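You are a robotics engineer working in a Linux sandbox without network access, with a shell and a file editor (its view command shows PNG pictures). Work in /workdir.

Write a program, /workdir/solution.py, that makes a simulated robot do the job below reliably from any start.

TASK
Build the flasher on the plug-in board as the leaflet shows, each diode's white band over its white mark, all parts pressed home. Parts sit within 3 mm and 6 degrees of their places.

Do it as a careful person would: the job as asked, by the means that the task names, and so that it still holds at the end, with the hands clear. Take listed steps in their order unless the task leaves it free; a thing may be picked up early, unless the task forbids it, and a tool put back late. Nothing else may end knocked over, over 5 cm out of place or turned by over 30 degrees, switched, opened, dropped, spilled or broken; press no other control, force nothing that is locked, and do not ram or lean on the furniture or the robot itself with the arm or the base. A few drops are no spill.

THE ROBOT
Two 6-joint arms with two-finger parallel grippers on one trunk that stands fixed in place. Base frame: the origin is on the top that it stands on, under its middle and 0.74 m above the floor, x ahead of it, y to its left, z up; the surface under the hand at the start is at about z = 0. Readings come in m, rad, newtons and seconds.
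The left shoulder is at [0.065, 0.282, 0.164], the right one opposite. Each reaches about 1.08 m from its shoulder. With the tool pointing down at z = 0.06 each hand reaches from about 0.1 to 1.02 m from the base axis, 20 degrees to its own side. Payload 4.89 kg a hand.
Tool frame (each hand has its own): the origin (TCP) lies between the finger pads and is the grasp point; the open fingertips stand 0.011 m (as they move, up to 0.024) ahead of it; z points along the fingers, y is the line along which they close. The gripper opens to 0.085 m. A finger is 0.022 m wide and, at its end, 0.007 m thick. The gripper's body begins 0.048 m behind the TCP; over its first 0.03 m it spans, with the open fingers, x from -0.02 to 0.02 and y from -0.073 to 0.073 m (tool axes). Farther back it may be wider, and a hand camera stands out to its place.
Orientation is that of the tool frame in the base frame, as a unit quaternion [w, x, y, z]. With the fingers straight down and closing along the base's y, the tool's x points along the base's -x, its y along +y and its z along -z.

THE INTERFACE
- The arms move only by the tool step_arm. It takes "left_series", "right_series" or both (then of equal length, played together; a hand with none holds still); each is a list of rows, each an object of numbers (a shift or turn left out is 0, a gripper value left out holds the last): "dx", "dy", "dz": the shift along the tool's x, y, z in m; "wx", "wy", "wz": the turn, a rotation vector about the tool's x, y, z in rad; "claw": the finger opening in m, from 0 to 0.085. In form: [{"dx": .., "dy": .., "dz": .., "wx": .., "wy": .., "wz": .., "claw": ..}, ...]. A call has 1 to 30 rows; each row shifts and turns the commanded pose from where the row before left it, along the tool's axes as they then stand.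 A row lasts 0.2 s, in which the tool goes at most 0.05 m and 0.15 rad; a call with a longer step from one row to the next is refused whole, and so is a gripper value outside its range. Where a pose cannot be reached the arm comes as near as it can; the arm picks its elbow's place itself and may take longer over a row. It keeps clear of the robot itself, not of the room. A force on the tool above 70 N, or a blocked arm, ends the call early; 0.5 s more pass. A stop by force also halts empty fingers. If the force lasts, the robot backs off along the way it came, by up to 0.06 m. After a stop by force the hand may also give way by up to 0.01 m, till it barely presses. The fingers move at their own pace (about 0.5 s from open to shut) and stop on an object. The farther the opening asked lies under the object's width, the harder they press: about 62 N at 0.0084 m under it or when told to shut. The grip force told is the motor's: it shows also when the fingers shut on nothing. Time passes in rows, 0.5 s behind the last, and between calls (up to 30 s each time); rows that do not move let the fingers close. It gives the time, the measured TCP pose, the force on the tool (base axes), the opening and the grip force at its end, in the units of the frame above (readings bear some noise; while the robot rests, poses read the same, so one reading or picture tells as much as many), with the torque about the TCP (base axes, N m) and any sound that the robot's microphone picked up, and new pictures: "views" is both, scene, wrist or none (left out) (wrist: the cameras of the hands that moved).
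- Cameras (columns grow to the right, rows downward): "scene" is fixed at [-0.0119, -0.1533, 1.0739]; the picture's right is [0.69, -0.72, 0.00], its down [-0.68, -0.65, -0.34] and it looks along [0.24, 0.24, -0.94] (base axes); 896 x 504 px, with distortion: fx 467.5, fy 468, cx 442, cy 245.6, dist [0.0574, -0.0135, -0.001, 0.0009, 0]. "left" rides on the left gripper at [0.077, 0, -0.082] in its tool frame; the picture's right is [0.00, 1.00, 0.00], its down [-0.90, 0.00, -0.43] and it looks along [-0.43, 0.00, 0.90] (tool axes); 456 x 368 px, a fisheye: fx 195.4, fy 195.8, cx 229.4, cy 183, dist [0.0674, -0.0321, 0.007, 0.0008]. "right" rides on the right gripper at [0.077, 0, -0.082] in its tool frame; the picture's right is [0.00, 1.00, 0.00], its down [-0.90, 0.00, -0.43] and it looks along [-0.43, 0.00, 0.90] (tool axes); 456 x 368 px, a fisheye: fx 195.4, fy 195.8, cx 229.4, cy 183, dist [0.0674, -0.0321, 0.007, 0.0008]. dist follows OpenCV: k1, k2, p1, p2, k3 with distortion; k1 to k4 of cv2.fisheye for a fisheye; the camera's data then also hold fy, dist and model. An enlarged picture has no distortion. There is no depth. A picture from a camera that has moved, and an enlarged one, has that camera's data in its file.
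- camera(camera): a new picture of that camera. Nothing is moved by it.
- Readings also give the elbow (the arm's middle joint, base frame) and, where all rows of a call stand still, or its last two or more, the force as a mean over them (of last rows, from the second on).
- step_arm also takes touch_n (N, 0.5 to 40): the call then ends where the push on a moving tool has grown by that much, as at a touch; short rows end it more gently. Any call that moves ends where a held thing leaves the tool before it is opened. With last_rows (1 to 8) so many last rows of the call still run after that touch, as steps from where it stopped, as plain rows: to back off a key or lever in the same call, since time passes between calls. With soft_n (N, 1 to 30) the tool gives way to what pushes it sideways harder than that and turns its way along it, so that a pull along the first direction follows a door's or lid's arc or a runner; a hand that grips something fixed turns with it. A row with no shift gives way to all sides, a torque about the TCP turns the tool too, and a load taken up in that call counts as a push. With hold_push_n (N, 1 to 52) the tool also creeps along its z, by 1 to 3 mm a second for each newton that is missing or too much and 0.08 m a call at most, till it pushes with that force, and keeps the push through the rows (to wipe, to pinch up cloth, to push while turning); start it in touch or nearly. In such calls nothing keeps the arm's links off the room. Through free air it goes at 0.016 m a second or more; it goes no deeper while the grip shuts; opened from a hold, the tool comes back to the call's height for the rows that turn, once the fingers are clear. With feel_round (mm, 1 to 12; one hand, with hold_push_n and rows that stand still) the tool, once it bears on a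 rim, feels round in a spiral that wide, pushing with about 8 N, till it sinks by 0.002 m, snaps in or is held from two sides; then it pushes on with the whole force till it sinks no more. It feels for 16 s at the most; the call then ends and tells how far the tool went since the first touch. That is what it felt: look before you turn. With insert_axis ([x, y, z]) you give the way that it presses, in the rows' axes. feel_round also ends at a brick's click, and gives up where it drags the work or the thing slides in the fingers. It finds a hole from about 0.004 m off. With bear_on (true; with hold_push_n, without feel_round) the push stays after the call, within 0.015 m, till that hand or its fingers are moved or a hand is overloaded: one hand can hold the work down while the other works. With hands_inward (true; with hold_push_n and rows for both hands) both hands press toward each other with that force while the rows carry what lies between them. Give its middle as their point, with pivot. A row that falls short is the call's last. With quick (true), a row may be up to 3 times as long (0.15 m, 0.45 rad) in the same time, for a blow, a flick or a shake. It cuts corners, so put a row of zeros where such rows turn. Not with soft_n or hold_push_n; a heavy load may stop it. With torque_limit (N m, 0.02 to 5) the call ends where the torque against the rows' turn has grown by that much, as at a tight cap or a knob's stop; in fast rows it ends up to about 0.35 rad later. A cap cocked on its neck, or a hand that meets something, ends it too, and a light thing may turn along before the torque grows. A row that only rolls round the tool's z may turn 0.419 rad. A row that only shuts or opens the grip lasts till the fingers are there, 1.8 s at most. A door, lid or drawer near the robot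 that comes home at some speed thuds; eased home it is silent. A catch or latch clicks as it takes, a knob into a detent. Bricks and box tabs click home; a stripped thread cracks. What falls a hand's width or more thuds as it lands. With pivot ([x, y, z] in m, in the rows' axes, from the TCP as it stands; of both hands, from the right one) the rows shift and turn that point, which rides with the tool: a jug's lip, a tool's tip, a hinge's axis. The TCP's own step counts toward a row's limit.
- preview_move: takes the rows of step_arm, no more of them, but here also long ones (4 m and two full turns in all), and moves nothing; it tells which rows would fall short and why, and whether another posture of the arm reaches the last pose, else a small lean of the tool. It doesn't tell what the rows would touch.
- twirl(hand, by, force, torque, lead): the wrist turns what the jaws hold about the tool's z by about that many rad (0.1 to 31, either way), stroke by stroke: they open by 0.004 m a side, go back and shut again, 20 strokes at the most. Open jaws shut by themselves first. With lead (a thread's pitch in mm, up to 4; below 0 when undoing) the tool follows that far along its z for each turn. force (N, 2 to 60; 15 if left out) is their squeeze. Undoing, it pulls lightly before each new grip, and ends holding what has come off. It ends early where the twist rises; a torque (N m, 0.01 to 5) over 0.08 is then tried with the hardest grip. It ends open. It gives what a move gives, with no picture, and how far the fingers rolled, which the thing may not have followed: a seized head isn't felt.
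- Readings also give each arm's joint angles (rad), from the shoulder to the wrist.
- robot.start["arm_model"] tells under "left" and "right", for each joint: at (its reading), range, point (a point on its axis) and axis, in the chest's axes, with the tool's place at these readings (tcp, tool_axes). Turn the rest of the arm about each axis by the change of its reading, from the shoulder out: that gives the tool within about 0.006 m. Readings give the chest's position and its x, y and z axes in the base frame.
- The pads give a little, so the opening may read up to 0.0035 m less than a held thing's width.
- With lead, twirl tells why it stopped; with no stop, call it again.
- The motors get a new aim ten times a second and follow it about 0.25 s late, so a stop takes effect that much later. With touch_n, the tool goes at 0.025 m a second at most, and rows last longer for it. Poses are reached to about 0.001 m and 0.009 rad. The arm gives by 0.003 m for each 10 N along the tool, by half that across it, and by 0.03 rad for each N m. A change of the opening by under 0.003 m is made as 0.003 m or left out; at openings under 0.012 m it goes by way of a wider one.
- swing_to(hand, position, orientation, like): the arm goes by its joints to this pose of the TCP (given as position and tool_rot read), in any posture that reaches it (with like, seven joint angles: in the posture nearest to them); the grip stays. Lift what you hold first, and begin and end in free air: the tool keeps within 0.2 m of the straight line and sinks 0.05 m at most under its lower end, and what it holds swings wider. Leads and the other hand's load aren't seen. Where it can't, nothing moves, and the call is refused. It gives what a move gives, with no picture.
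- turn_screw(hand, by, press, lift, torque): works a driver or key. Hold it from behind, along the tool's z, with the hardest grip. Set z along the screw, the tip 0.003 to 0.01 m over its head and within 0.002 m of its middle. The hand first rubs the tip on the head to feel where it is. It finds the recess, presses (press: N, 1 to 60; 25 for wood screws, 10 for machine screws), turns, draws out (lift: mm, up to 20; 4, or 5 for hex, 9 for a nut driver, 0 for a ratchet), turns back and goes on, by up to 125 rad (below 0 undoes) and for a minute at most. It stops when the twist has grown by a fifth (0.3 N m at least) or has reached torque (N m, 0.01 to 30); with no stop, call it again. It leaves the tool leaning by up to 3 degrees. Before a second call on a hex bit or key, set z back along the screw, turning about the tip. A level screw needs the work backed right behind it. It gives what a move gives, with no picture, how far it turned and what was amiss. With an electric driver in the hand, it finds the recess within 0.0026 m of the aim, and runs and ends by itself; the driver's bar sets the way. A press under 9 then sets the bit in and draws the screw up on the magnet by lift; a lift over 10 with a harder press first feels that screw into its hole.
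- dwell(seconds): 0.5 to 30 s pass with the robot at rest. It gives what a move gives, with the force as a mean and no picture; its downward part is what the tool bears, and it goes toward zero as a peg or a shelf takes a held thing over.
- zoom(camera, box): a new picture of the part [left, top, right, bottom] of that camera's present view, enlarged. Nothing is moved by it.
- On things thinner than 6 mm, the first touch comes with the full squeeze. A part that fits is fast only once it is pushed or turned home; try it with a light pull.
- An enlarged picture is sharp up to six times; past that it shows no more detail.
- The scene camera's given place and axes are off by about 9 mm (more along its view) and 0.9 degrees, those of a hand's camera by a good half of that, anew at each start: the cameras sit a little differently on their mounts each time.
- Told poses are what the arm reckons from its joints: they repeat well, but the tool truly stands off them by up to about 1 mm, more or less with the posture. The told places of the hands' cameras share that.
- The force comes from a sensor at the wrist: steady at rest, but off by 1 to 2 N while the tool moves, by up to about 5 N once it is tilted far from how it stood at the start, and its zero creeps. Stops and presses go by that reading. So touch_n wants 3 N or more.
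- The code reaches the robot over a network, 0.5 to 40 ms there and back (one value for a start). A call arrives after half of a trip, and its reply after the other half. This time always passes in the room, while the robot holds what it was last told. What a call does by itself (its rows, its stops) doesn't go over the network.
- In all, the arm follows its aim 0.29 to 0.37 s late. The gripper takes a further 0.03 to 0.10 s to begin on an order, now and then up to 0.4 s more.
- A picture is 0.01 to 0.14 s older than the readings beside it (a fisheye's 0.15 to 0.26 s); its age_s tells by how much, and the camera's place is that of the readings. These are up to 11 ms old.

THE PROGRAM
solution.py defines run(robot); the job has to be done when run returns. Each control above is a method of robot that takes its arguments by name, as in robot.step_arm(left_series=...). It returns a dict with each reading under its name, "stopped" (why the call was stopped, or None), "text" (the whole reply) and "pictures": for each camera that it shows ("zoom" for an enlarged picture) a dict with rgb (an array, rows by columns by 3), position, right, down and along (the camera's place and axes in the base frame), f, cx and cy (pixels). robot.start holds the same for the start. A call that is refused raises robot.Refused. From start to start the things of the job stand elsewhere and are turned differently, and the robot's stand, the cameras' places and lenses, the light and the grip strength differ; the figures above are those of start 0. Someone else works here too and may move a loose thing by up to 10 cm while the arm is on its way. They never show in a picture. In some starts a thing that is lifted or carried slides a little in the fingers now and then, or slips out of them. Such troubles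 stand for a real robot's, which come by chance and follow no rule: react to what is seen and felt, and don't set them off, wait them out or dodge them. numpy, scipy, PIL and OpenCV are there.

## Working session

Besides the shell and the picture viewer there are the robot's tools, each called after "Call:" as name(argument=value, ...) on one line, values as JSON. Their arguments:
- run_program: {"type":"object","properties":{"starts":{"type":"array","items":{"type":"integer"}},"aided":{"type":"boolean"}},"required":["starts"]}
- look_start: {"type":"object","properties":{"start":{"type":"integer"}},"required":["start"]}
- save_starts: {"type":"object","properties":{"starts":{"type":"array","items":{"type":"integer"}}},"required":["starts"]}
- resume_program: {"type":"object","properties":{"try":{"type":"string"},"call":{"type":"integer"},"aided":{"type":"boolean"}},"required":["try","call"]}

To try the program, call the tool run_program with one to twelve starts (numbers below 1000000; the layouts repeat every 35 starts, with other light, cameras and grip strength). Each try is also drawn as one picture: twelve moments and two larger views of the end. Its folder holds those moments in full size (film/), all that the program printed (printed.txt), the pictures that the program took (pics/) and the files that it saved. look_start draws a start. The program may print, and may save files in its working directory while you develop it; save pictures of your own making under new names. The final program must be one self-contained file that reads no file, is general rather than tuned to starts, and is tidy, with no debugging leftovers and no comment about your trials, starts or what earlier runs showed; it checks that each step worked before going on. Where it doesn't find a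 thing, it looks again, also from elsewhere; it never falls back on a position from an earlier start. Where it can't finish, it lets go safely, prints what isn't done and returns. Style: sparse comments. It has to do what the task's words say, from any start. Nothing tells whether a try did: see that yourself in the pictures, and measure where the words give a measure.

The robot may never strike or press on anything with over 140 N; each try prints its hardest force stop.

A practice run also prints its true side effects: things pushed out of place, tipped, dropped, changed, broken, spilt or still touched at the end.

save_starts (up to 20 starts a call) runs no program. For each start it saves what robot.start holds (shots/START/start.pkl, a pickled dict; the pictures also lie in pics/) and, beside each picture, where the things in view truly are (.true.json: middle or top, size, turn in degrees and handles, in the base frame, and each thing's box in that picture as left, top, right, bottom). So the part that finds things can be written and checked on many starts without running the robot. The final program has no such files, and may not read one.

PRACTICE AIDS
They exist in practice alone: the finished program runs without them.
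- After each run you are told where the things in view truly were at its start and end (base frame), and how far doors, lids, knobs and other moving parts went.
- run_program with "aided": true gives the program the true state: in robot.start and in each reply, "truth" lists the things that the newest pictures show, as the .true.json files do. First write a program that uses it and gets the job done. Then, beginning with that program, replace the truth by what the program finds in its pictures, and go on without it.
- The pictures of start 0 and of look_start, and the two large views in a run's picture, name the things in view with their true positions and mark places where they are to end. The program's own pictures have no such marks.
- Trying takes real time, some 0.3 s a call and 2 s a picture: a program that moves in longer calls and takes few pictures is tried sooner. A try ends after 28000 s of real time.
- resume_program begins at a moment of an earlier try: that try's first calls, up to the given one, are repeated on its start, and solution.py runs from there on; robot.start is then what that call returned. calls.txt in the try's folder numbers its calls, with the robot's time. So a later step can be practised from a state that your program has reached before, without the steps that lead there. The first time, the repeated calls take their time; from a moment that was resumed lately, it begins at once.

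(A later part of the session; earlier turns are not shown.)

```bash
cd /workdir; cat src/70_bench.py src/80_holds.py src/76_find.py; cat src/75_survey.py
```

```text
# ---------------------------------------------------------------- the bench

TABLE = box([-0.15, -2, -0.1], [2, 2, 0])
BOARD_SHAPE = join(box(-BOARD_SIZE * [0.5, 0.5, 1], BOARD_SIZE * [0.5, 0.5, 0]),
                   box_mm((-11, 11), (-161, 161), (-22, -15)))
HOLDER_SHAPE = box(-HOLDER_SIZE / 2, HOLDER_SIZE / 2)
LEAFLET_PLATE = pose(about(Y, LEAFLET_LEAN)) @ shift(Z * LEAFLET_SIZE[2] / 2)
LEAFLET_SHAPE = join(placed(LEAFLET_PLATE, box(-LEAFLET_SIZE / 2, LEAFLET_SIZE / 2)),
                     box_mm((100, 200), (-120, 120), (0, 190)))
RESTS = np.array([[swing, -0.25, 1.6, 1.35, np.pi / 2, 0] for swing in (-0.7, -1.2, -1.8, -2.4, -2.85)])


class Part:
    """A plug-in part: on the table it has a pose, in a hand also a grip (its pose in the tool's frame)."""

    def __init__(self, colour, place):
        self.colour, self.pose, self.shape = colour, place, part_solids(colour)
        self.odds, self.quality, self.views = np.zeros(len(FLIPS)), 0.0, []
        self.grip, self.square, self.moves = None, False, 0
        self.slot, self.snapped, self.checked = None, False, False

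    @property
    def middle(self):
        return self.pose[:3, 3]

    @property
    def lead(self):
        """How sure it is which side the pins, and a diode's band, are on."""
        return self.odds[0] - self.odds[1:4 if self.colour in DIODES + ("black",) else 3].max()

    def weigh(self, scores):
        """Adds evidence on the flips of the pose. Returns the flip that is now the likeliest."""
        odds = 0.7 * self.odds + scores
        best = 0 if odds.argmax() == 3 and self.colour not in DIODES + ("black",) else odds.argmax()
        self.odds = odds[best ^ np.arange(len(FLIPS))]
        return FLIPS[best]

    def solids(self):
        return placed(self.pose, self.shape)


class Bench:
    """What is known of the things on the table, and moves that keep clear of them."""

    def __init__(self, robot):
        self.robot, self.hands = robot, [Hand(robot, name) for name in HANDS]
        self.board, self.leaflet, self.holders, self.parts = None, None, [], []

    def other(self, hand):
        return self.hands[1 - self.hands.index(hand)]

    def loose(self):
        return [part for part in self.parts if part.slot is None and part.grip is None]

    def common_ground(self):
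        """The point over the table, near the board, that both hands reach with ease."""
        return np.r_[self.board[0, 3], np.clip(self.board[1, 3], -0.1, 0.1), BOARD_SIZE[2]]

    def things(self, without=()):
        solids = [TRUNK] + [placed(T, HOLDER_SHAPE) for T in self.holders]
        solids += [placed(T, shape) for T, shape in ((self.board, BOARD_SHAPE), (self.leaflet, LEAFLET_SHAPE))
                   if T is not None]
        return join(*solids, *(part.solids() for part in self.parts if part.grip is None and part not in without))

    def ground(self):
        """All that a loose part may rest on, apart from other loose parts."""
        return join(TABLE, self.things(self.loose()))

    def screens(self):
        """The tall things that hide parts of the table."""
        return TRUNK if self.leaflet is None else join(TRUNK, placed(self.leaflet @ shift(-0.006 * X), LEAFLET_SHAPE))

    def bounds(self):
        """The table and the wall, and the places where unknown things may stand."""
        x, y = (0.25, 0) if self.board is None else self.board[:2, 3]
        solids = [TABLE, box([x + 0.43, -2, 0], [2, 2, 2])]
        if self.leaflet is None:
            solids += [box([x + 0.13, -2, 0], [2, 2, 0.28]), box([-0.15, -2, 0], [2, 2, 0.06])]
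        for side in (-1, 1):
            for back, top in ((-0.15, 0.07), (0.29, 0.14), (0.38, 0.29)):
                solids.append(box([back, y + side * 0.58, 0], [2, 2 * side, top]))
        return join(*solids)

    def obstacles(self, hand, without=(), arm=True):
        other = self.other(hand)
        rival = join(other.arm.foot, other.solids()) if arm else other.arm.foot
        return join(self.things(without), self.bounds()), rival

    def room(self, hand, q, shape, without=(), enough=0.03, yielding=True):
        """Least gaps of an arm at these joint angles, once the other one has made way if it is to."""
        if not yielding:
            return hand.arm.room(q, shape, self.obstacles(hand, without), enough)
        gaps, other = hand.arm.room(q, shape, self.obstacles(hand, without, arm=False), enough), self.other(hand)
        solids = join(*hand.arm.solids(np.atleast_2d(q), shape))
        return np.minimum(gaps, np.max([clearance(solids, other.solids(rest), enough) for rest in RESTS], 0))

    def go(self, hand, q, claw=None, pace=1.0):
        """Moves an arm to these joint angles through free air; the other arm makes way."""
        other, shape = self.other(hand), hand.shape(hand.opening if claw is None else max(claw, hand.opening))
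        there, margin = join(*hand.arm.solids(q, shape)), 0.012
        self.clear_of(other, there)
        for attempt in range(4 if other.load is None else 2):
            if attempt == 3:
                self.make_way(hand, other.solids())
            if attempt and other.load is None:
                self.make_way(other, there, far=attempt > 1)
            corners = hand.arm.route(hand.q, q, shape, self.obstacles(hand), margin)
            if corners is not None:
                if hand.travel(corners, pace, claw):
                    return
                margin += 0.012
        raise Setback(f"the {hand.name} arm found no way")

    def make_way(self, hand, solids, far=False):
        """Rests an arm where it is clear of these solids."""
        room = np.array([clearance(hand.solids(q), solids, 0.06) for q in RESTS])
        for k in np.argsort(-room.round(2) - np.arange(len(RESTS)) * (1e-4 if far else -1e-4), kind="stable"):
            if np.abs(hand.q - RESTS[k]).max() < 0.05:
                return
            corners = hand.arm.route(hand.q, RESTS[k], hand.shape(), self.obstacles(hand))
            if corners is not None and hand.travel(corners):
                return

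    def sight(self, hand, q, points, blockers):
        """Which of these points the hand's camera would see from these joint angles."""
        camera = hand.arm.forward(q) @ hand.mount
        pixels = fisheye_pixels(hand.lens, carry(inverse(camera), points))
        seen = ((pixels > 25) & (pixels < np.array(hand.lens["rgb"].shape[1::-1]) - 25)).all(-1)
        if seen.any():
            seen[seen] = first_hit(camera[:3, 3], points[seen] - camera[:3, 3], join(hand.body(q), blockers)) > 1
        return seen

    def look(self, hand, middle, radius):
        view = hand.look(middle, radius)
        if view is not None:
            view.robot = join(*(hand.body() for hand in self.hands))
        return view

    def lookout(self, hand, points, distances, slants, penalty=None, blockers=TRUNK):
        """Takes the camera to a near, free place from which it sees most of these points."""
        q, cameras = hand.lookouts(points.mean(0), distances, slants)
        cost = np.abs(q - hand.q).max(1) + 0.1 * np.abs(q - hand.q).sum(1) + (penalty(cameras) if penalty else 0)
        order, other, options = np.argsort(cost), self.other(hand), []
        blockers = join(blockers, other.arm.stand if other.load is None else other.body())
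        for batch in np.array_split(order, max(len(order) // 40, 1)):
            if len(batch) and (len(options) < 3 or cost[batch[0]] < min(options)[0]):
                for k in batch[self.room(hand, q[batch], hand.shape(), yielding=other.load is None) > 0.018]:
                    share = self.sight(hand, q[k], points, blockers).mean()
                    if share > 0.3:
                        options.append((cost[k] + 5 * (1 - share), k))
        for _, k in sorted(options)[:3]:
            self.clear_of(other, join(balls(points.mean(0), cameras[k, :3, 3], 0.04, 6), hand.solids(q[k])))
            try:
                return self.go(hand, q[k])
            except Setback:
                continue
        raise Setback("there is no place to look from")

    def clear_of(self, hand, solids):
        if hand.load is None and clearance(hand.solids(), solids) < 0.02:
            self.make_way(hand, solids)


# ---------------------------------------------------------------- choosing how to hold a part

WAY_IN = 0.06
BACK, HOVER = shift(-WAY_IN * Z), shift(WAY_IN * Z)
PAD_WIDTH = 22 * MM
STEEP = np.cos(np.radians(50))

# A hold is the tool's pose in the part's frame. A pick without a width takes the part by its corners.
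Pick = namedtuple("Pick", "cost part hand hold opening width")


@functools.cache
def holds(colour):
    """The holds on two opposite sides of a part, with the width of each and how poor it is."""
    half, found = half_size(colour), []
    side, angle, depth, offset = grid([1, -1], np.arange(24) * np.pi / 12, np.array([-6, -2, 2, 6, 11]) * MM,
                                      np.array([0, -4, 4, -8, 8]) * MM).T
    for axis, closing in enumerate(np.eye(3)):
        pins = PIN_LENGTH * (axis == 2)
        width = 2 * half[axis] + pins
        y, z = side[:, None] * closing, about(closing, angle) @ np.roll(closing, 1)
        x = np.cross(y, z)
        places = z * (depth - fingertip(width))[:, None] + x * offset[:, None] - Z * pins / 2
        tools = pose(np.stack([x, y, z], -1), places)

        def under_pad(points):
            local = carry(inverse(tools), points)
            return np.minimum(PAD_WIDTH / 2 - np.abs(local[..., 0]), fingertip(width) - local[..., 2])

        ticks = np.linspace(-0.95, 0.95, 20)
        area = (under_pad(np.roll(grid([0], ticks, ticks), axis, 1) * half) > 0).mean(1) * 4 * half.prod() / half[axis]
        flaw = 1.5 * np.maximum(1 - area / (300 * MM ** 2), 0) + 25 * np.abs(offset) + 10 * np.abs(depth - 6 * MM)
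        good = area > 110 * MM ** 2
        if pins:
            tips = np.sort(under_pad(np.c_[pin_places(colour), 0 * pin_places(colour)[:, 0]]), axis=1)
            good &= (tips[:, -1] > 3.5 * MM) | (tips[:, -2] > MM)
        found.append((tools[good], np.full(good.sum(), width), flaw[good] + 0.4 * (axis == 2)))
    return [np.concatenate(column) for column in zip(*found)]


def corner_holds(part):
    """Holds from straight above at any turn, on whatever comes between the fingers, with the width of each."""
    ticks = np.linspace(-1, 1, 7)
    points = np.concatenate([solid[:3] + grid(ticks, ticks, ticks) * solid[12:15] for solid in part.shape])
    yaw, depth, offset = grid(np.arange(48) * np.pi / 24, np.array([-3, 2, 6]) * MM, np.array([0, -4, 4, -8, 8]) * MM).T
    tools = inverse(part.pose) @ pose(about(Z, yaw) @ about(Y, np.pi), part.middle)
    tools = tools @ shift(np.c_[offset, 0 * offset, depth - fingertip(0.04)])
    local = carry(inverse(tools), points)
    taken = (np.abs(local[..., 0]) < PAD_WIDTH / 2 + 2 * MM) & (local[..., 2] < fingertip(0.04) + 2 * MM)
    low, high = np.where(taken, local[..., 1], 1).min(1), np.where(taken, local[..., 1], -1).max(1)
    good = high - low > 0.015
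    widths = np.ceil((high - low) / (2 * MM)) * 2 * MM
    tools, flaws = tools @ shift((low + high)[:, None] / 2 * Y), 1 + 60 * np.abs(offset) - 80 * depth
    return tools[good], widths[good], flaws[good]


def from_top(tools, widths, slack=1.0):
    """Whether a part can be pressed into the board with these holds."""
    tip = tools[..., :3, 3] + tools[..., :3, 2] * fingertip(widths)[..., None]
    return ((tools[..., 2, 2] < -np.cos(0.2 * slack)) & (np.hypot(tip[..., 0], tip[..., 1]) < 6 * MM * slack)
            & (tip[..., 2] > -(8 + 2 * slack) * MM) & (tip[..., 2] < (1 + 2 * slack) * MM))


def top_holds(colour):
    """The holds by which a part is taken over from the other hand."""
    widths = 2 * half_size(colour)[[1, 1, 0, 0]]
    turns = about(Z, np.array([0, 2, 1, 3]) * np.pi / 2) @ about(Y, np.pi)
    return pose(turns, (fingertip(widths) - 6 * MM)[:, None] * Z), widths


def gaps_by_width(tools, widths, shape, fixed, enough=0.01):
    """Least gaps between fixed solids and grippers whose shape depends on the width."""
    gaps = np.zeros(len(tools))
    for width in np.unique(widths):
        gaps[widths == width] = clearance(placed(tools[widths == width], shape(width)), fixed, enough)
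    return gaps


def can_pass(tools, widths, hold, width):
    """Whether a second hand can come in to a hold, and the first then leave these."""
    def moving(width):
        return swept(gripper_solids(width + 0.012), WAY_IN)

    return np.minimum(gaps_by_width(tools, widths, gripper_solids, placed(hold, moving(width))),
                      gaps_by_width(tools, widths, moving, placed(hold, gripper_solids(width)))) > 2.5 * MM


def reach_all(hand, *tools):
    """Joint angles for poses that follow each other in straight moves; nan where one of them is out of reach."""
    q = np.array([hand.arm.solve(T) for T in tools])
    return np.where((np.abs(q - q[0]).max((0, -1)) < 0.7)[..., None], q, np.nan)


def seats(bench, hand, part, slots, hold, width):
    """The slots that a hand can put a part into with a hold: (slot, the part's pose there, joint angles above it)."""
    flips = FLIPS[:1] if part.colour in DIODES + ("black",) else FLIPS[[0, 3]]
    options = [(slot, bench.board @ slot_pose(slot) @ flip)
               for slot in slots if slot[0] == part.colour for flip in flips]
    if not options:
        return []
    homes, shape = np.array([home for _, home in options]), gripper_solids(width + 0.01)
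    tools, strays = homes @ hold, join(TRUNK, *(other.solids() for other in bench.loose() if other is not part))
    low, high, pressing = reach_all(hand, shift(0.004 * Z) @ tools, HOVER @ tools, shift(-0.02 * Z) @ tools)
    good = np.isfinite(low[:, 0]) & (clearance(placed(homes, part.shape), strays) > 3 * MM)
    for q, solids, least in ((low, shape, MM), (high, shape, 0.008), (pressing, shape[6:], 0)):
        if good.any():
            good[good] = bench.room(hand, q[good], solids, [part], 0.01) > least
    return [(*options[k], high[k]) for k in np.nonzero(good)[0]]


def has_seat(bench, part, slots):
    return any(seats(bench, hand, part, slots, hold, width)
               for hand in bench.hands for hold, width in zip(*top_holds(part.colour)))


def remaining_effort(bench, hand, part, slots, tools, widths):
    """What is left to do after each of these holds: plug in (0), hand over first (1), or lay down and pick again."""
    effort = np.where(np.abs(tools[:, 1, 2]) > STEEP, 3.0, 4.0)
    for hold, width, extra in zip(*top_holds(part.colour), (1, 1, 1.3, 1.3)):
        if seats(bench, bench.other(hand), part, slots, hold, width):
            passing = extra + 0.8 * np.maximum(tools[:, 2, 2], 0)
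            effort = np.where(can_pass(tools, widths, hold, width), np.minimum(effort, passing), effort)
    for k in np.nonzero(from_top(tools, widths))[0]:
        if seats(bench, hand, part, slots, tools[k], widths[k]):
            effort[k] = 0.3 * abs(tools[k, 0, 1])
    return effort


def best_pick(bench, part, slots, rough=False):
    """The best way to pick a part up where it lies, or None."""
    tools, widths, flaws = corner_holds(part) if rough else holds(part.colour)
    world = part.pose @ tools
    keep = world[:, 2, 2] < -STEEP
    keep[keep] = gaps_by_width(world[keep], widths[keep], gripper_solids, TABLE) > 2 * MM
    tools, widths, world = tools[keep], widths[keep], world[keep]
    flaws = flaws[keep] + 1.5 * (1 + world[:, 2, 2])

    fixed, best, openings, sideways = bench.things([part]), np.zeros(len(tools)), widths.copy(), 0 * widths
    for spare, aside in np.array([(7, 0), (4.5, 0), (4.5, 2), (4.5, -2), (3, 0), (3, 1.5), (3, -1.5), (1.5, 0)]) * MM:
        k = np.nonzero(best < spare - abs(aside))[0]
        gaps = gaps_by_width(world[k] @ shift(aside * Y), widths[k] + 2 * spare,
                             lambda opening: swept(gripper_solids(opening), WAY_IN), fixed)
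        gaps = np.minimum(gaps, spare - abs(aside))
        k, gaps = k[gaps > best[k]], gaps[gaps > best[k]]
        best[k], openings[k], sideways[k] = gaps, widths[k] + 2 * spare, aside
    keep = best > 0.7 * MM
    tools, widths, openings = (tools @ shift(sideways[:, None] * Y))[keep], widths[keep], openings[keep]
    flaws, world = flaws[keep] + 4 * MM / best[keep], part.pose @ tools

    options = []
    for hand in bench.hands if keep.any() else ():
        q = reach_all(hand, world, world @ BACK, HOVER @ world)
        k = np.nonzero(np.isfinite(q[0, :, 0]))[0]
        effort = 4 if rough or not len(k) else remaining_effort(bench, hand, part, slots, tools[k], widths[k])
        cost = flaws[k] + effort + 0.04 * np.abs(q[1, k] - hand.q).max(1) + max(-hand.arm.side * part.middle[1], 0)
        for gap, angle in (apart(world[k], old) for old in hand.tried):
            cost += (gap < 0.03) * (0.3 + 1.5 * (angle < 0.4))
        k, cost = k[np.argsort(cost)], np.sort(cost)
        for first in range(0, len(k), 24):
            batch = k[first:first + 24]
            shape = gripper_solids(openings[batch].max())[6:]
            room = bench.room(hand, q[:, batch].reshape(-1, 6), shape, [part], 0.012).reshape(3, -1).min(0)
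            for cost_here, index, gap in zip(cost[first:], batch, room):
                if gap > 4 * MM:
                    options.append(Pick(cost_here + 0.012 / gap - 1, part, hand, tools[index], openings[index],
                                        None if rough else widths[index]))
            if (room > 0.01).any():
                break
    return min(options, key=lambda pick: pick.cost, default=None)


def plan_pick(bench, part, slots):
    picks = [best_pick(bench, part, slots)]
    if picks[0] is None or picks[0].cost > 5.5:
        picks.append(best_pick(bench, part, slots, rough=True))
    return min(filter(None, picks), key=lambda pick: pick.cost, default=None)


def find_furniture(bench, views):
    bench.holders = [fit_holder(views, bench.board @ shift([0, y, HOLDER_SIZE[2] / 2 - BOARD_SIZE[2]]), 0.04, 0.2)
                     for y in (0.25, -0.25)]
    bench.leaflet = fit_leaflet(views, bench.board @ shift([0.2, 0, -BOARD_SIZE[2]]))


def fit_part(bench, part, views, middle):
    """Looks for a part near a place in these pictures. Sets its pose, how well that fits and how sure its turn is."""
    views = views_of(views, middle, bench.screens())
    if len(views) < 2:
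        return False
    evidence = Evidence(views, part.colour, middle, bench.things([part]))
    part.pose, part.odds = evidence.search(bench.ground())
    part.quality, part.views = evidence.quality(part.pose), views
    return True


def find_parts(bench, views, middle, reach):
    """Adds the parts that are missing from the bench's list and show in these pictures."""
    def is_new(place, gap, axes):
        return all(np.linalg.norm((place - part.middle)[:axes]) > gap for part in bench.parts)

    wanted, furniture, options = [slot[0] for slot in SLOTS], bench.things(bench.parts), []
    for part in bench.parts:
        wanted.remove(part.colour)
    for colour, peaks in blobs(views, middle, reach, sorted(set(wanted)), furniture, bench.screens()).items():
        for strength, place in [peak for peak in peaks if is_new(peak[1], 0.017, 2)][:wanted.count(colour) + 2]:
            part = Part(colour, shift(place))
            if (fit_part(bench, part, views, place) and part.quality > SEEN
                    and clearance(part.solids()[:1], furniture) > -4 * MM):
                options.append((part.quality + 0.5 * strength, part))
    for _, part in sorted(options, key=lambda option: -option[0]):
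        if part.colour in wanted and is_new(part.middle, 0.015, 3):
            wanted.remove(part.colour)
            bench.parts.append(part)


# ---------------------------------------------------------------- looking round

def rise(bench):
    """Lifts both hands clear of whatever may stand on the table."""
    for hand in bench.hands:
        hand.line(shift(Z * max(0.36 - hand.tool[2, 3], 0.001)) @ hand.tool, step=0.04)


def find_board(bench):
    for hand, y in zip(bench.hands * 3, (0.12, -0.1, 0.35, 0.12, -0.1, -0.3)):
        target = np.array([0.27, y, BOARD_SIZE[2]])
        bench.make_way(bench.other(hand), balls(target, target + 0.5 * Z, 0.2, 4))
        bench.lookout(hand, target[None], [0.45, 0.5], [0, 12])
        for step in (0, 0.15, -0.15):
            view = bench.look(hand, target + step * Y, 0.26)
            board = view and spot_board(view, shift(target + step * Y), 0.2, 0.6)
            if board is not None:
                view = bench.look(hand, board[:3, 3], 0.16)
                match = view and match_board(view, board)
                if match:
                    bench.board = match[2]
                    return
    raise Setback("the board is not in sight")


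def stations(bench, hand):
    """Joint angles from which a hand's camera looks down on the table."""
    x, y = bench.board[:2, 3]
    ex, ey, ez, turn, lean = grid(x + np.arange(-0.3, 0.25, 0.1), y + np.arange(-0.4, 0.45, 0.1), [0.3, 0.38, 0.46],
                                  np.arange(8) * np.pi / 4, np.radians([-5, -22])).T
    turns = axes_from(-Z, np.c_[np.cos(turn), np.sin(turn), 0 * turn]) @ about(X, lean)
    q = hand.arm.solve(pose(turns, np.c_[ex, ey, ez]) @ inverse(hand.mount))
    q = q[np.isfinite(q[:, 0])]
    q = q[RNG.permutation(len(q))[:500]]
    return q[bench.room(hand, q, hand.shape()) > 0.025]


def survey(bench):
    """Pictures of the whole work area, each spot from several sides. Calibrates the cameras on the way."""
    tiles = carry(bench.board, grid([-0.27, -0.09, 0.07, 0.23], np.arange(-2, 3) * 0.185, [0.01 - BOARD_SIZE[2]]))
    spots = (tiles[:, None] + grid([-0.055, 0, 0.055], [-0.06, 0, 0.06], [0])).reshape(-1, 3)
    tile_of = np.repeat(np.arange(len(tiles)), 9)
    eyes_on, views = [[] for _ in spots], []

    def sight_board(hand):
        view = bench.look(hand, bench.board[:3, 3], 0.15)
        match = view and match_board(view, bench.board)
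        if match:
            hand.sightings.append((view, *match[:2]))

    def worth(eye, seen):
        slant = np.hypot(*(eye - spots)[:, :2].T) / eye[2]
        fresh = [min([1] + [np.linalg.norm(eye - old) / 0.2 for old in olds]) * 0.55 ** len(olds) for olds in eyes_on]
        return seen * (slant < 1.05) * np.array(fresh) * (spots[:, 0] > -0.12)

    for hand in sorted(bench.hands, key=lambda hand: np.linalg.norm(hand.tool[:3, 3] - bench.board[:3, 3])):
        other = bench.other(hand)
        bench.make_way(other, balls(bench.board[:3, 3], bench.board[:3, 3] + 0.5 * Z, 0.3, 3))
        taken = []
        for distance in (0.26, 0.2, 0.2)[len(hand.sightings):]:
            bench.lookout(hand, carry(bench.board, SOCKETS[::4]), [distance, distance + 0.05], [20, 32],
                          lambda cameras: sum(4 * np.maximum(1.9 - apart(cameras, old)[1], 0) for old in taken))
            taken.append(hand.tool @ hand.mount)
            sight_board(hand)
        bench.board = calibrate(bench.hands, bench.board)
        options = stations(bench, hand)
        eyes = (hand.arm.forward(options) @ hand.mount)[:, :3, 3]
        blockers = join(TRUNK, other.body())
        own = hand.arm.side * (spots[:, 1] - np.clip(bench.board[1, 3], -0.1, 0.1)) > -0.08
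        seen = [bench.sight(hand, q, spots, blockers) for q in options]
        for _ in range(4 if not views else 7):
            gains = np.array([(worth(eye, sees) * np.where(own, 1, 0.3)).sum() for eye, sees in zip(eyes, seen)])
            best = np.argmax(gains / (1 + 0.1 * np.abs(options - hand.q).max(1)))
            if gains[best] < 6:
                break
            try:
                bench.go(hand, options[best])
            except Setback:
                seen[best] = seen[best] & False
                continue
            sight_board(hand)
            gain = worth(eyes[best], bench.sight(hand, hand.q, spots, join(TRUNK, other.body())))
            for tile in np.nonzero(np.bincount(tile_of, gain) > 0.6)[0]:
                view = bench.look(hand, tiles[tile], 0.125)
                if view is not None:
                    views.append(view)
                    for k in np.nonzero((tile_of == tile) & (gain > 0))[0]:
                        eyes_on[k].append(eyes[best])
    bench.board = calibrate(bench.hands, bench.board)
    for view in views:
        view.camera = view.hand.corrected(view.told, view.joints) @ view.hand.mount
    return views
```

```bash
cd /workdir; cat xp.py mk.sh ed.py lg.py; ls runs | tail -30; ls -d runs/*51* runs/*86*; tail -60 solution.py
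```

```text
import numpy as np
def run(robot):
    def go(tag, rows, **o):
        r = robot.step_arm(left_series=rows, **o)
        print(f"{tag:10s} t{r['time_s']:.0f}", np.round(np.array(r["left_position"]) * 1e3, 1), "F", np.round(r["left_force"], 0), "T", np.round(r["left_wrist_torque"], 2), "w", round(r["left_gripper_width"] * 1e3, 1), (r["stopped"] or "")[:60], [l for l in r["text"].split("\n") if "heard" in l] or "")
        return r
    def truth():
        r = robot.camera(camera="left")
        print("   truth", [(x["centre"], x["yaw"], x["tilt"]) for x in r.get("truth", []) if "green" in x["name"]])
    still = [{"dz": 0.0}]
#BODY
mk () 
{ 
    python3 - "$1" <<'E'
import sys,textwrap
open('/workdir/solution.py','w').write(open('/workdir/xp.py').read().replace('#BODY',textwrap.indent(sys.argv[1],'    ')))
E

}
def sub(f,a,b,n=1):
    f='/workdir/'+(f if '/' in f else 'src/'+f); s=open(f).read(); assert a in s,(f,a); open(f,'w').write(s.replace(a,b,n))
def put(f,name,new):
    """replaces a top-level def (or 'Class.method') by new text"""
    import ast
    f='/workdir/'+(f if '/' in f else 'src/'+f); s=open(f).read(); body=ast.parse(s).body
    for part in name.split('.'):
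        node=next(n for n in body if getattr(n,'name',None)==part); body=node.body
    L=s.split('\n'); first=min([node.lineno]+[d.lineno for d in node.decorator_list])
    open(f,'w').write('\n'.join(L[:first-1]+new.strip('\n').split('\n')+L[node.end_lineno:]))
# lg.py run [from_call to_call] : compact log; without range only unusual lines
import sys,re
L=open(f'/workdir/runs/{sys.argv[1]}/log.txt').read().split('\n')
for l in L:
    m=re.match(r'\[(\d+) (\d+)s\] *(.*)',l)
    if not m: continue
    c,t=int(m[1]),m[3]
    if len(sys.argv)>2:
        if int(sys.argv[2])<=c<=int(sys.argv[3]): print(c,t[:170])
        continue
    if t.startswith('grip'):
        d=re.search(r'd\[(.*?)\] r\[(.*?)\]',t)
        if d and max(map(abs,eval(d[1])))<2.2 and max(map(abs,eval(d[2])))<3.5 and float(t.split(' q ')[1][:4])>.22: continue
    elif t.startswith('PICK'):
        if float(t.split('cost ')[1][:3])<3: continue
    elif t.startswith('confirm') and 'True' in t:
        d=re.search(r'd\[(.*?)\] r\[(.*?)\]',t)
        if max(map(abs,eval(d[1])))<1.5 and max(map(abs,eval(d[2])))<3.5: continue
    elif t.startswith('standing') and 'NONE' not in t and abs(float(t.split()[2]))<1.2: continue
    elif re.match('HANDOVER|INSPECT|PLUG|pressed True|STOCK|.*cpu|parts 13',t): continue
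    print(c,t[:150])
024_start46
024_start47
024_start48
025_start49
025_start50
025_start51
025_start52
025_start54
025_start55
025_start56
025_start57
025_start60
025_start61
025_start62
025_start63
026_start50
027_start39
027_start51
027_start59
027_start64
027_start65
027_start66
027_start67
027_start68
027_start69
027_start86
028_start51
029_start51
030_start51
031_start51
runs/025_start51
runs/027_start51
runs/027_start86
runs/028_start51
runs/029_start51
runs/030_start51
runs/031_start51
import numpy as np
def run(robot):
    def go(tag, rows, **o):
        r = robot.step_arm(left_series=rows, **o)
        print(f"{tag:10s} t{r['time_s']:.0f}", np.round(np.array(r["left_position"]) * 1e3, 1), "F", np.round(r["left_force"], 0), "T", np.round(r["left_wrist_torque"], 2), "w", round(r["left_gripper_width"] * 1e3, 1), (r["stopped"] or "")[:60], [l for l in r["text"].split("\n") if "heard" in l] or "")
        return r
    def truth():
        r = robot.camera(camera="left")
        print("   truth", [(x["centre"], x["yaw"], x["tilt"]) for x in r.get("truth", []) if "green" in x["name"]])
    still = [{"dz": 0.0}]

    z0 = 0.058
    for cycle in range(14):
        r = go("brisk" if cycle < 5 else "slow", [{"dz": -0.0008}] * 20 if cycle < 5 else [{"dz": -0.0002}] * 30)
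        if cycle >= 5:
            r = go("slow", [{"dz": -0.0002}] * 30)
        t = robot.camera(camera="left")["truth"]
        z = [x["centre"] for x in t if "green" in x["name"]][0][2]
        print("     z", z)
        if z > 0.0445: break
        r = robot.step_arm(left_series=[{"claw": 0.03}])
        r = robot.step_arm(left_series=still * 2)
        r = robot.step_arm(left_series=[{"dz": (r["left_position"][2] - z0) / 2}] * 2 + still)
        r = robot.step_arm(left_series=[{"claw": 0.0}])
    go("up", [{"dz": -0.002}] * 10, touch_n=25)
    truth()
```

```bash
cd /workdir; for r in 028 029 030 031; do echo == $r; cat runs/${r}_start51/printed.txt | cut -c1-170 | head -70; done; python3 lg.py 027_start51 | head -60
```

```text
== 028
start      t378 [273.7   1.3  53.8] F [0. 1. 0.] T [-0.25  0.15  0.32] w 17.8  
   truth [([0.273, 0.002, 0.028], 47.0, 0)]
pull       t380 [273.7   1.1  55.3] F [ 1. -0. -7.] T [ 0.02  0.13 -0.03] w 17.8  
pull       t381 [273.7   1.   58.5] F [ 1. -1. -9.] T [0.03 0.18 0.46] w 17.8  
pull       t383 [273.9   0.8  62.9] F [-1.  0. -6.] T [0.02 0.17 0.34] w 17.8  
pull       t384 [273.9   0.9  67. ] F [ 1. -1. -8.] T [0.1  0.27 0.27] w 17.8  
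   truth [([0.273, 0.002, 0.029], 48.0, 0)]
wait       t391 [273.2   1.5  67.7] F [-3.  1. -5.] T [ 0.02  0.41 -0.17] w 17.8  
wait       t398 [273.3   1.5  67.6] F [-2.  1. -2.] T [-0.04 -0.12  0.02] w 17.8  
wait       t404 [273.1   1.2  68.6] F [-2.  0. -3.] T [ 0.08 -0.09 -0.29] w 18.5  
   truth [([0.273, 0.002, 0.031], 47.0, 0)]
twist      t406 [272.8   1.5  68.6] F [-3. -0. -5.] T [-0.19 -0.34  0.68] w 18.9  
twist      t408 [272.9   1.4  68.7] F [-0.  1. -3.] T [ 0.29  0.1  -0.56] w 18.5  
twist      t410 [272.8   1.5  68.8] F [-6.  4. -1.] T [-0.16 -0.24  0.7 ] w 18.5  
twist      t412 [273.4   1.   69. ] F [-1.  2. -2.] T [ 0.41  0.09 -0.64] w 18.5  
twist      t414 [273.2   1.4  69. ] F [-2.  2. -2.] T [ 0.21 -0.07 -0.09] w 17.8  
   truth [([0.273, 0.002, 0.032], 47.0, 0)]
rock y     t416 [274.2   0.5  68.8] F [-2.  2. -2.] T [ 0.28 -0.01  0.17] w 17.8  
rock y     t417 [272.2   2.2  68.5] F [-1. -1. -5.] T [ 0.11 -0.07 -0.25] w 17.8  
rock y     t419 [274.    0.6  69. ] F [-3.  2. -0.] T [ 0.14 -0.08 -0.26] w 17.8  
rock y     t421 [272.    2.4  68.6] F [-1.  0. -4.] T [ 0.18 -0.05  0.08] w 18.5  
rock y     t423 [273.    1.5  69.5] F [-4.  2.  1.] T [ 0.2  -0.06 -0.59] w 17.8  
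   truth [([0.273, 0.002, 0.032], 47.0, 0)]
rock x     t425 [273.6   2.4  68.9] F [-6. -1. -1.] T [ 0.17 -0.18 -0.37] w 18.5  
rock x     t427 [272.5   0.6  69.2] F [ 2.  3. -3.] T [ 0.17 -0.01  0.05] w 18.5  
rock x     t428 [273.4   2.4  68.7] F [-5. -0. -2.] T [ 0.28 -0.15  0.06] w 18.5  
rock x     t430 [272.7   0.5  69. ] F [0. 3. 0.] T [ 0.17  0.01 -0.31] w 18.5  
rock x     t432 [273.1   1.7  68.9] F [-2.  2. -1.] T [ 0.25 -0.04 -0.1 ] w 18.5  
   truth [([0.273, 0.002, 0.033], 47.0, 0)]
== 029
start      t378 [273.7   1.3  53.8] F [0. 1. 0.] T [-0.25  0.15  0.32] w 17.8  
pull       t385 [273.6   1.4  54.8] F [-0.  0. -3.] T [0.04 0.15 0.31] w 17.8  
pull       t391 [273.4   1.2  57.5] F [-3.  0. -5.] T [ 0.17 -0.4  -1.08] w 17.8  
pull       t398 [273.3   1.6  60.3] F [-1. -0. -8.] T [-0.01 -0.29 -0.71] w 17.8  
   truth [([0.273, 0.002, 0.03], 48.0, 0)]
down       t401 [273.4   1.4  50.5] F [-1.  1.  1.] T [-0.09 -0.1   0.  ] w 30.4  
shut       t402 [273.    1.7  49.7] F [-4.  1.  0.] T [ 0.23 -0.08  0.06] w 17.8  
pull       t409 [273.8   0.9  52.2] F [ 2. -1.  0.] T [ 0.09 -0.19 -0.12] w 17.8  
pull       t415 [273.6   0.9  54.5] F [ 0. -3. -6.] T [ 0.12 -0.4  -0.42] w 17.8  
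pull       t422 [273.9   0.9  57.9] F [ 1. -2. -6.] T [ 0.17 -0.1   0.  ] w 17.8  
   truth [([0.273, 0.002, 0.032], 47.0, 0)]
down       t425 [273.9   1.1  48.3] F [-0.  0.  0.] T [-0.03 -0.02  0.01] w 30.4  
shut       t426 [273.5   1.4  47.8] F [0. 2. 0.] T [-0.09  0.07  0.29] w 17.8  
pull       t433 [274.1   0.6  49.3] F [ 2. -1. -4.] T [-0.11  0.07  0.32] w 17.8  
pull       t439 [273.9   0.7  51.9] F [ 0. -3. -6.] T [ 0.08 -0.27 -0.18] w 17.8  
pull       t446 [273.7   0.8  54.8] F [ 1. -1. -4.] T [ 0.04 -0.23 -0.13] w 17.8  
   truth [([0.273, 0.002, 0.033], 47.0, 0)]
down       t449 [273.8   0.8  46.1] F [-0.  1.  3.] T [-0.07 -0.02 -0.02] w 30.4  
shut       t450 [273.9   0.7  47. ] F [ 0. -1.  4.] T [ 0.16 -0.57 -0.2 ] w 17.8  
pull       t457 [273.8   0.7  47. ] F [-2. -1. -2.] T [ 0.17 -0.59 -0.18] w 17.8  
pull       t463 [274.1   0.7  49.2] F [ 2. -3. -8.] T [ 0.03 -0.39 -0.14] w 17.8  
pull       t470 [273.9   0.8  52.2] F [ 1. -1. -4.] T [-0.01 -0.23  0.07] w 17.8  
   truth [([0.273, 0.002, 0.034], 47.0, 0)]
down       t473 [273.8   0.9  46.2] F [-2.  3. 11.] T [0.06 0.08 0.02] w 30.4  
shut       t475 [274.    0.6  46.9] F [-2.  2. 14.] T [ 0.12 -0.19 -0.15] w 17.8  
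pull       t482 [274.1   0.5  46.9] F [ 0. -1.  4.] T [ 0.03 -0.27 -0.21] w 17.8  
pull       t488 [273.6   1.2  47.2] F [-0.  2. -4.] T [-0.27  0.16  0.43] w 17.8  
pull       t495 [273.5   1.   49.6] F [ 0. -3. -6.] T [ 0.1  -0.42 -0.24] w 17.8  
   truth [([0.273, 0.002, 0.035], 47.0, 0)]
down       t498 [273.3   1.3  46.2] F [-4.  4. 17.] T [ 0.04 -0.09  0.  ] w 30.1  
shut       t499 [273.7   1.1  46.8] F [-4.  3. 20.] T [ 0.07 -0.26 -0.19] w 17.8  
pull       t506 [274.3   0.4  47.1] F [-1.  1. 14.] T [-0.14  0.09  0.09] w 17.8  
pull       t512 [274.    0.7  47.1] F [1. 1. 6.] T [-0.06 -0.16  0.09] w 17.8  
pull       t519 [273.4   1.2  46.9] F [-2.  1. -2.] T [-0.1  -0.18  0.03] w 17.8  
   truth [([0.273, 0.002, 0.036], 47.0, 0)]
down       t522 [273.7   1.1  46. ] F [-5.  5. 24.] T [0.11 0.14 0.  ] w 30.4  
shut       t523 [274.    0.7  46.9] F [-4.  6. 28.] T [-0.03  0.01  0.04] w 17.8  
pull       t530 [274.5   0.3  47. ] F [-4. -0. 19.] T [ 0.29 -0.42 -0.32] w 17.8  
pull       t536 [274.4   0.4  47. ] F [-1.  0. 11.] T [ 0.06 -0.13  0.03] w 17.8  
pull       t543 [273.9   0.8  47. ] F [ 1. -1.  2.] T [-0.19 -0.08  0.29] w 17.8  
   truth [([0.273, 0.002, 0.037], 47.0, 0)]
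down       t546 [273.8   0.4  45.9] F [-5.  4. 32.] T [ 0.15 -0.04 -0.02] w 30.8  
shut       t548 [274.4   0.6  46.8] F [-7.  3. 34.] T [ 0.47 -0.41 -0.39] w 17.8  
   truth [([0.273, 0.002, 0.037], 47.0, 0)]
== 030
start      t378 [273.7   1.3  53.8] F [0. 1. 0.] T [-0.25  0.15  0.32] w 17.8  
pull       t385 [273.6   1.5  57.5] F [ 0.  1. -6.] T [0.01 0.11 0.2 ] w 17.8  
pull       t391 [273.1   1.4  62.9] F [ 0. -1. -8.] T [0.16 0.24 0.39] w 18.5  
   truth [([0.273, 0.002, 0.03], 48.0, 0)]
pull       t403 [273.3   1.5  61. ] F [-0. -0. -8.] T [0.12 0.2  0.2 ] w 17.8  
pull       t410 [273.5   0.8  67.2] F [ 1. -3. -8.] T [-0.01 -0.22 -0.51] w 18.5  
   truth [([0.273, 0.002, 0.031], 47.0, 0)]
pull       t422 [274.1   0.5  59.9] F [ 2. -1. -8.] T [ 0.1  -0.16  0.05] w 17.8  
pull       t428 [274.    0.5  65.7] F [  2.  -4. -10.] T [ 0.04 -0.27 -0.61] w 17.8  
   truth [([0.273, 0.002, 0.032], 47.0, 0)]
pull       t440 [273.8   0.8  59.8] F [ 4. -4. -9.] T [ 0.05 -0.02  0.03] w 17.8  
pull       t447 [273.7   1.   65.9] F [ 2. -1. -7.] T [0.15 0.02 0.13] w 18.5  
   truth [([0.273, 0.002, 0.033], 47.0, 0)]
pull       t459 [273.8   0.7  60.3] F [ 2. -2. -7.] T [ 0.03 -0.1   0.1 ] w 17.8  
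pull       t465 [273.9   0.6  66.8] F [-0. -1. -6.] T [-0.01 -0.17 -0.23] w 17.8  
   truth [([0.273, 0.002, 0.034], 47.0, 0)]
pull       t477 [274.    0.5  59.5] F [ 1. -2. -6.] T [ 0.06 -0.19  0.  ] w 17.8  
pull       t484 [274.1   0.5  65.4] F [ 1. -1. -7.] T [ 0.13 -0.2   0.  ] w 18.5  
   truth [([0.273, 0.002, 0.034], 47.0, 0)]
pull       t496 [273.7   0.8  60.2] F [ 1. -2. -9.] T [ 0.04 -0.1   0.07] w 17.8  
pull       t502 [273.7   0.9  66.2] F [ 2. -2. -9.] T [ 0.11 -0.11  0.02] w 17.8  
   truth [([0.273, 0.002, 0.035], 47.0, 0)]
pull       t515 [273.7   1.   59.8] F [ 3. -1. -8.] T [0.03 0.12 0.52] w 17.8  
pull       t521 [273.7   0.8  65.8] F [-0. -0. -6.] T [ 0.22 -0.07  0.18] w 17.8  
   truth [([0.273, 0.002, 0.036], 47.0, 0)]
pull       t534 [274.    0.5  60.7] F [ 2. -1. -8.] T [ 0.06 -0.09  0.27] w 17.8  
pull       t540 [273.7   0.9  66.4] F [ 2. -3. -9.] T [ 0.09 -0.18 -0.04] w 17.8  
   truth [([0.273, 0.002, 0.037], 47.0, 0)]
   truth [([0.273, 0.002, 0.037], 47.0, 0)]
== 031
brisk      t550 [2.747e+02 1.000e-01 6.650e+01] F [  6.  -7. -19.] T [-0.05 -0.26  0.04] w 17.8  
     z 0.037
brisk      t560 [274.5   0.4  74.4] F [  5.  -8. -19.] T [ 0.09 -0.18 -0.14] w 17.8  
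     z 0.037
brisk      t570 [ 2.747e+02 -1.000e-01  7.450e+01] F [  4.  -6. -18.] T [ 0.02 -0.29  0.06] w 17.8  
     z 0.038
brisk      t580 [274.5   0.   74.5] F [  3.  -7. -16.] T [-0.03 -0.28 -0.33] w 17.8  
     z 0.038
brisk      t591 [2.745e+02 1.000e-01 7.590e+01] F [  3.  -6. -16.] T [ 0.1  -0.32 -0.03] w 17.8  
     z 0.038
slow       t602 [273.5   1.   68.6] F [-1. -2. -7.] T [ 0.09 -0.21 -0.26] w 17.8  
slow       t609 [273.1   1.3  74.7] F [-2.  0. -6.] T [ 0.24 -0.12 -0.14] w 17.8  
     z 0.039
slow       t621 [273.5   1.   64. ] F [-0. -0. -6.] T [ 0.17 -0.18  0.17] w 17.8  
slow       t628 [273.7   0.7  70.2] F [ 1.  1. -9.] T [ 0.23 -0.08  0.37] w 17.8  
     z 0.039
slow       t639 [273.9   0.9  64.1] F [-0. -1. -6.] T [ 0.19 -0.2   0.16] w 17.8  
slow       t646 [273.7   1.   69.7] F [-1. -2. -6.] T [ 0.13 -0.2  -0.12] w 17.8  
     z 0.039
slow       t658 [273.8   0.7  65.1] F [ 1. -1. -7.] T [ 0.23 -0.14  0.15] w 17.8  
slow       t664 [273.8   0.7  70.8] F [-1. -2. -6.] T [ 0.25 -0.2  -0.19] w 17.8  
     z 0.04
slow       t676 [273.7   1.2  64.5] F [-1. -2. -6.] T [ 0.16 -0.29 -0.1 ] w 17.8  
slow       t683 [273.8   0.7  70.6] F [-1. -3. -7.] T [ 0.03 -0.33 -0.36] w 17.8  
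     z 0.04
slow       t695 [273.9   0.6  64.1] F [ 2. -3. -9.] T [ 0.14 -0.18  0.12] w 17.8  
slow       t702 [273.7   1.   69.4] F [ 1. -3. -9.] T [ 0.21 -0.15  0.17] w 17.8  
     z 0.04
slow       t714 [274.    0.6  65.2] F [-1. -3. -7.] T [ 0.12 -0.42 -0.32] w 17.8  
slow       t720 [274.2   0.7  70.8] F [ 1. -2. -9.] T [ 0.17 -0.18  0.09] w 17.8  
     z 0.04
slow       t732 [273.6   0.8  66.4] F [-1.  0. -0.] T [ 0.01 -0.13  0.04] w 17.8  
slow       t739 [273.8   0.9  72. ] F [-1.  0. -0.] T [-0.03 -0.13  0.05] w 17.8  
     z 0.055
up         t741 [273.5   1.2  92.7] F [-1. -0. -0.] T [ 0.06 -0.12  0.01] w 17.8  
   truth [([0.274, 0.001, 0.075], 47.0, 1)]
132 route 1.0 failed 1.8
168 PICK white left x cost 4.5 tilt 45 open 52 [232.9, 463.8, 9.1] up [-0.  1. -0.] lead 15
202 PICK white right rough cost 5.1 tilt 0 open 66 [400.6, -74.9, 8.9] up [-0.  1. -0.] lead 14
208 LAY right
213 REFRESH [404.3, -160.7, 28.9] 0.07
240 grip l view 141 q 0.15 lead 31 d[-0.2, 0.1, 0.6] r[0.1, -0.1, -0.1] at [0.2, 0.2, 17.6] other d[0.8, 0.9, -0.6]
284 PICK green left y cost 4.6 tilt 0 open 32 [272.3, 1.7, 34.5] up [-0.  0.  1.] lead 5
291 step_arm {'left_series': 6} stopped in row 5 (left hand): the held thing left the tool; the commanded pose is now the measured one []
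291 fetch raised Slip [272.2, 1.8, 94.2]
291 REFRESH [272.2, 1.8, 94.2] 0.16
298 PICK green right y cost 4.7 tilt 0 open 32 [272.3, 2.0, 34.3] up [ 0. -0.  1.] lead 7
306 step_arm {'right_series': 7} stopped in row 6 (right hand): the held thing left the tool; the commanded pose is now the measured one []
306 fetch raised Slip [272.6, 0.9, 95.6]
306 REFRESH [272.6, 0.9, 95.6] 0.16
312 PICK green right y cost 5.0 tilt 0 open 32 [272.4, 1.6, 34.4] up [ 0. -0.  1.] lead 6
319 step_arm {'right_series': 6} stopped in row 4 (right hand): the force on the tool passed its limit at 81 N (the readings are from after the stop); the
319 LAY right
320 step_arm {'right_series': 9} stopped in row 3 (right hand): the force on the tool passed its limit at 93 N (the readings are from after the stop); the
320 carry_on raised Setback the right arm was stopped
320 LAY right
321 step_arm {'right_series': 12} stopped in row 4 (right hand): the held thing left the tool; the commanded pose is now the measured one []
321 carry_on raised Slip [318.9, -65.5, 73.7]
321 REFRESH [318.9, -65.5, 73.7] 0.16
327 PICK green left y cost 5.2 tilt 30 open 32 [272.3, 1.4, 34.5] up [-0.  0.  1.] lead 7
334 step_arm {'left_series': 6} stopped in row 4 (left hand): the force on the tool passed its limit at 70 N (the readings are from after the stop); the c
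334 LAY left
335 step_arm {'left_series': 10} stopped in row 4 (left hand): the force on the tool passed its limit at 85 N (the readings are from after the stop); the 
335 carry_on raised Setback the left arm was stopped
335 LAY left
336 step_arm {'left_series': 11} stopped in row 4 (left hand): the force on the tool passed its limit at 86 N (the readings are from after the stop); the 
336 carry_on raised Setback the left arm was stopped
336 LAY left
337 step_arm {'left_series': 8} stopped in row 3 (left hand): the held thing left the tool; the commanded pose is now the measured one []
337 carry_on raised Slip [303.0, -94.8, 74.7]
337 REFRESH [303.0, -94.8, 74.7] 0.16
343 PICK green left y cost 5.5 tilt 30 open 32 [272.1, 1.8, 34.6] up [ 0. -0.  1.] lead 6
345 confirm green True views [171] d[-2.2, -0.3, -0.1] r[0.0, 0.0, 0.2] lead 12 
349 step_arm {'left_series': 6} stopped in row 5 (left hand): the force on the tool passed its limit at 83 N (the readings are from after the stop); the c
349 LAY left
350 step_arm {'left_series': 15} stopped in row 4 (left hand): the held thing left the tool; the commanded pose is now the measured one []
350 carry_on raised Slip [278.1, -4.6, 120.7]
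350 REFRESH [278.1, -4.6, 120.7] 0.16
357 PICK green right y cost 5.6 tilt 30 open 32 [272.4, 1.9, 34.5] up [-0. -0.  1.] lead 7
361 confirm green True views [175] d[2.1, 1.0, -0.2] r[0.0, -0.0, -1.0] lead 10 
365 step_arm {'right_series': 6} stopped in row 4 (right hand): the force on the tool passed its limit at 80 N (the readings are from after the stop); the
365 LAY right
366 step_arm {'right_series': 10} stopped in row 3 (right hand): the force on the tool passed its limit at 101 N (the readings are from after the stop); t
366 carry_on raised Setback the right arm was stopped
366 LAY right
367 step_arm {'right_series': 9} stopped in row 3 (right hand): the force on the tool passed its limit at 72 N (the readings are from after the stop); the
367 carry_on raised Setback the right arm was stopped
367 LAY right
368 step_arm {'right_series': 9} stopped in row 3 (right hand): the force on the tool passed its limit at 103 N (the readings are from after the stop); th
368 carry_on raised Setback the right arm was stopped
368 LAY right
369 step_arm {'right_series': 9} stopped in row 3 (right hand): the force on the tool passed its limit at 76 N (the readings are from after the stop); the
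369 carry_on raised Setback the right arm was stopped
371 step_arm {'right_series': 13} stopped in row 4 (right hand): the held thing left the tool; the commanded pose is now the measured one []
371 PICK blue right x cost 3.6 tilt 0 open 52 [177.6, -32.6, 8.8] up [0. 1. 0.] lead 57
377 LAY right
```

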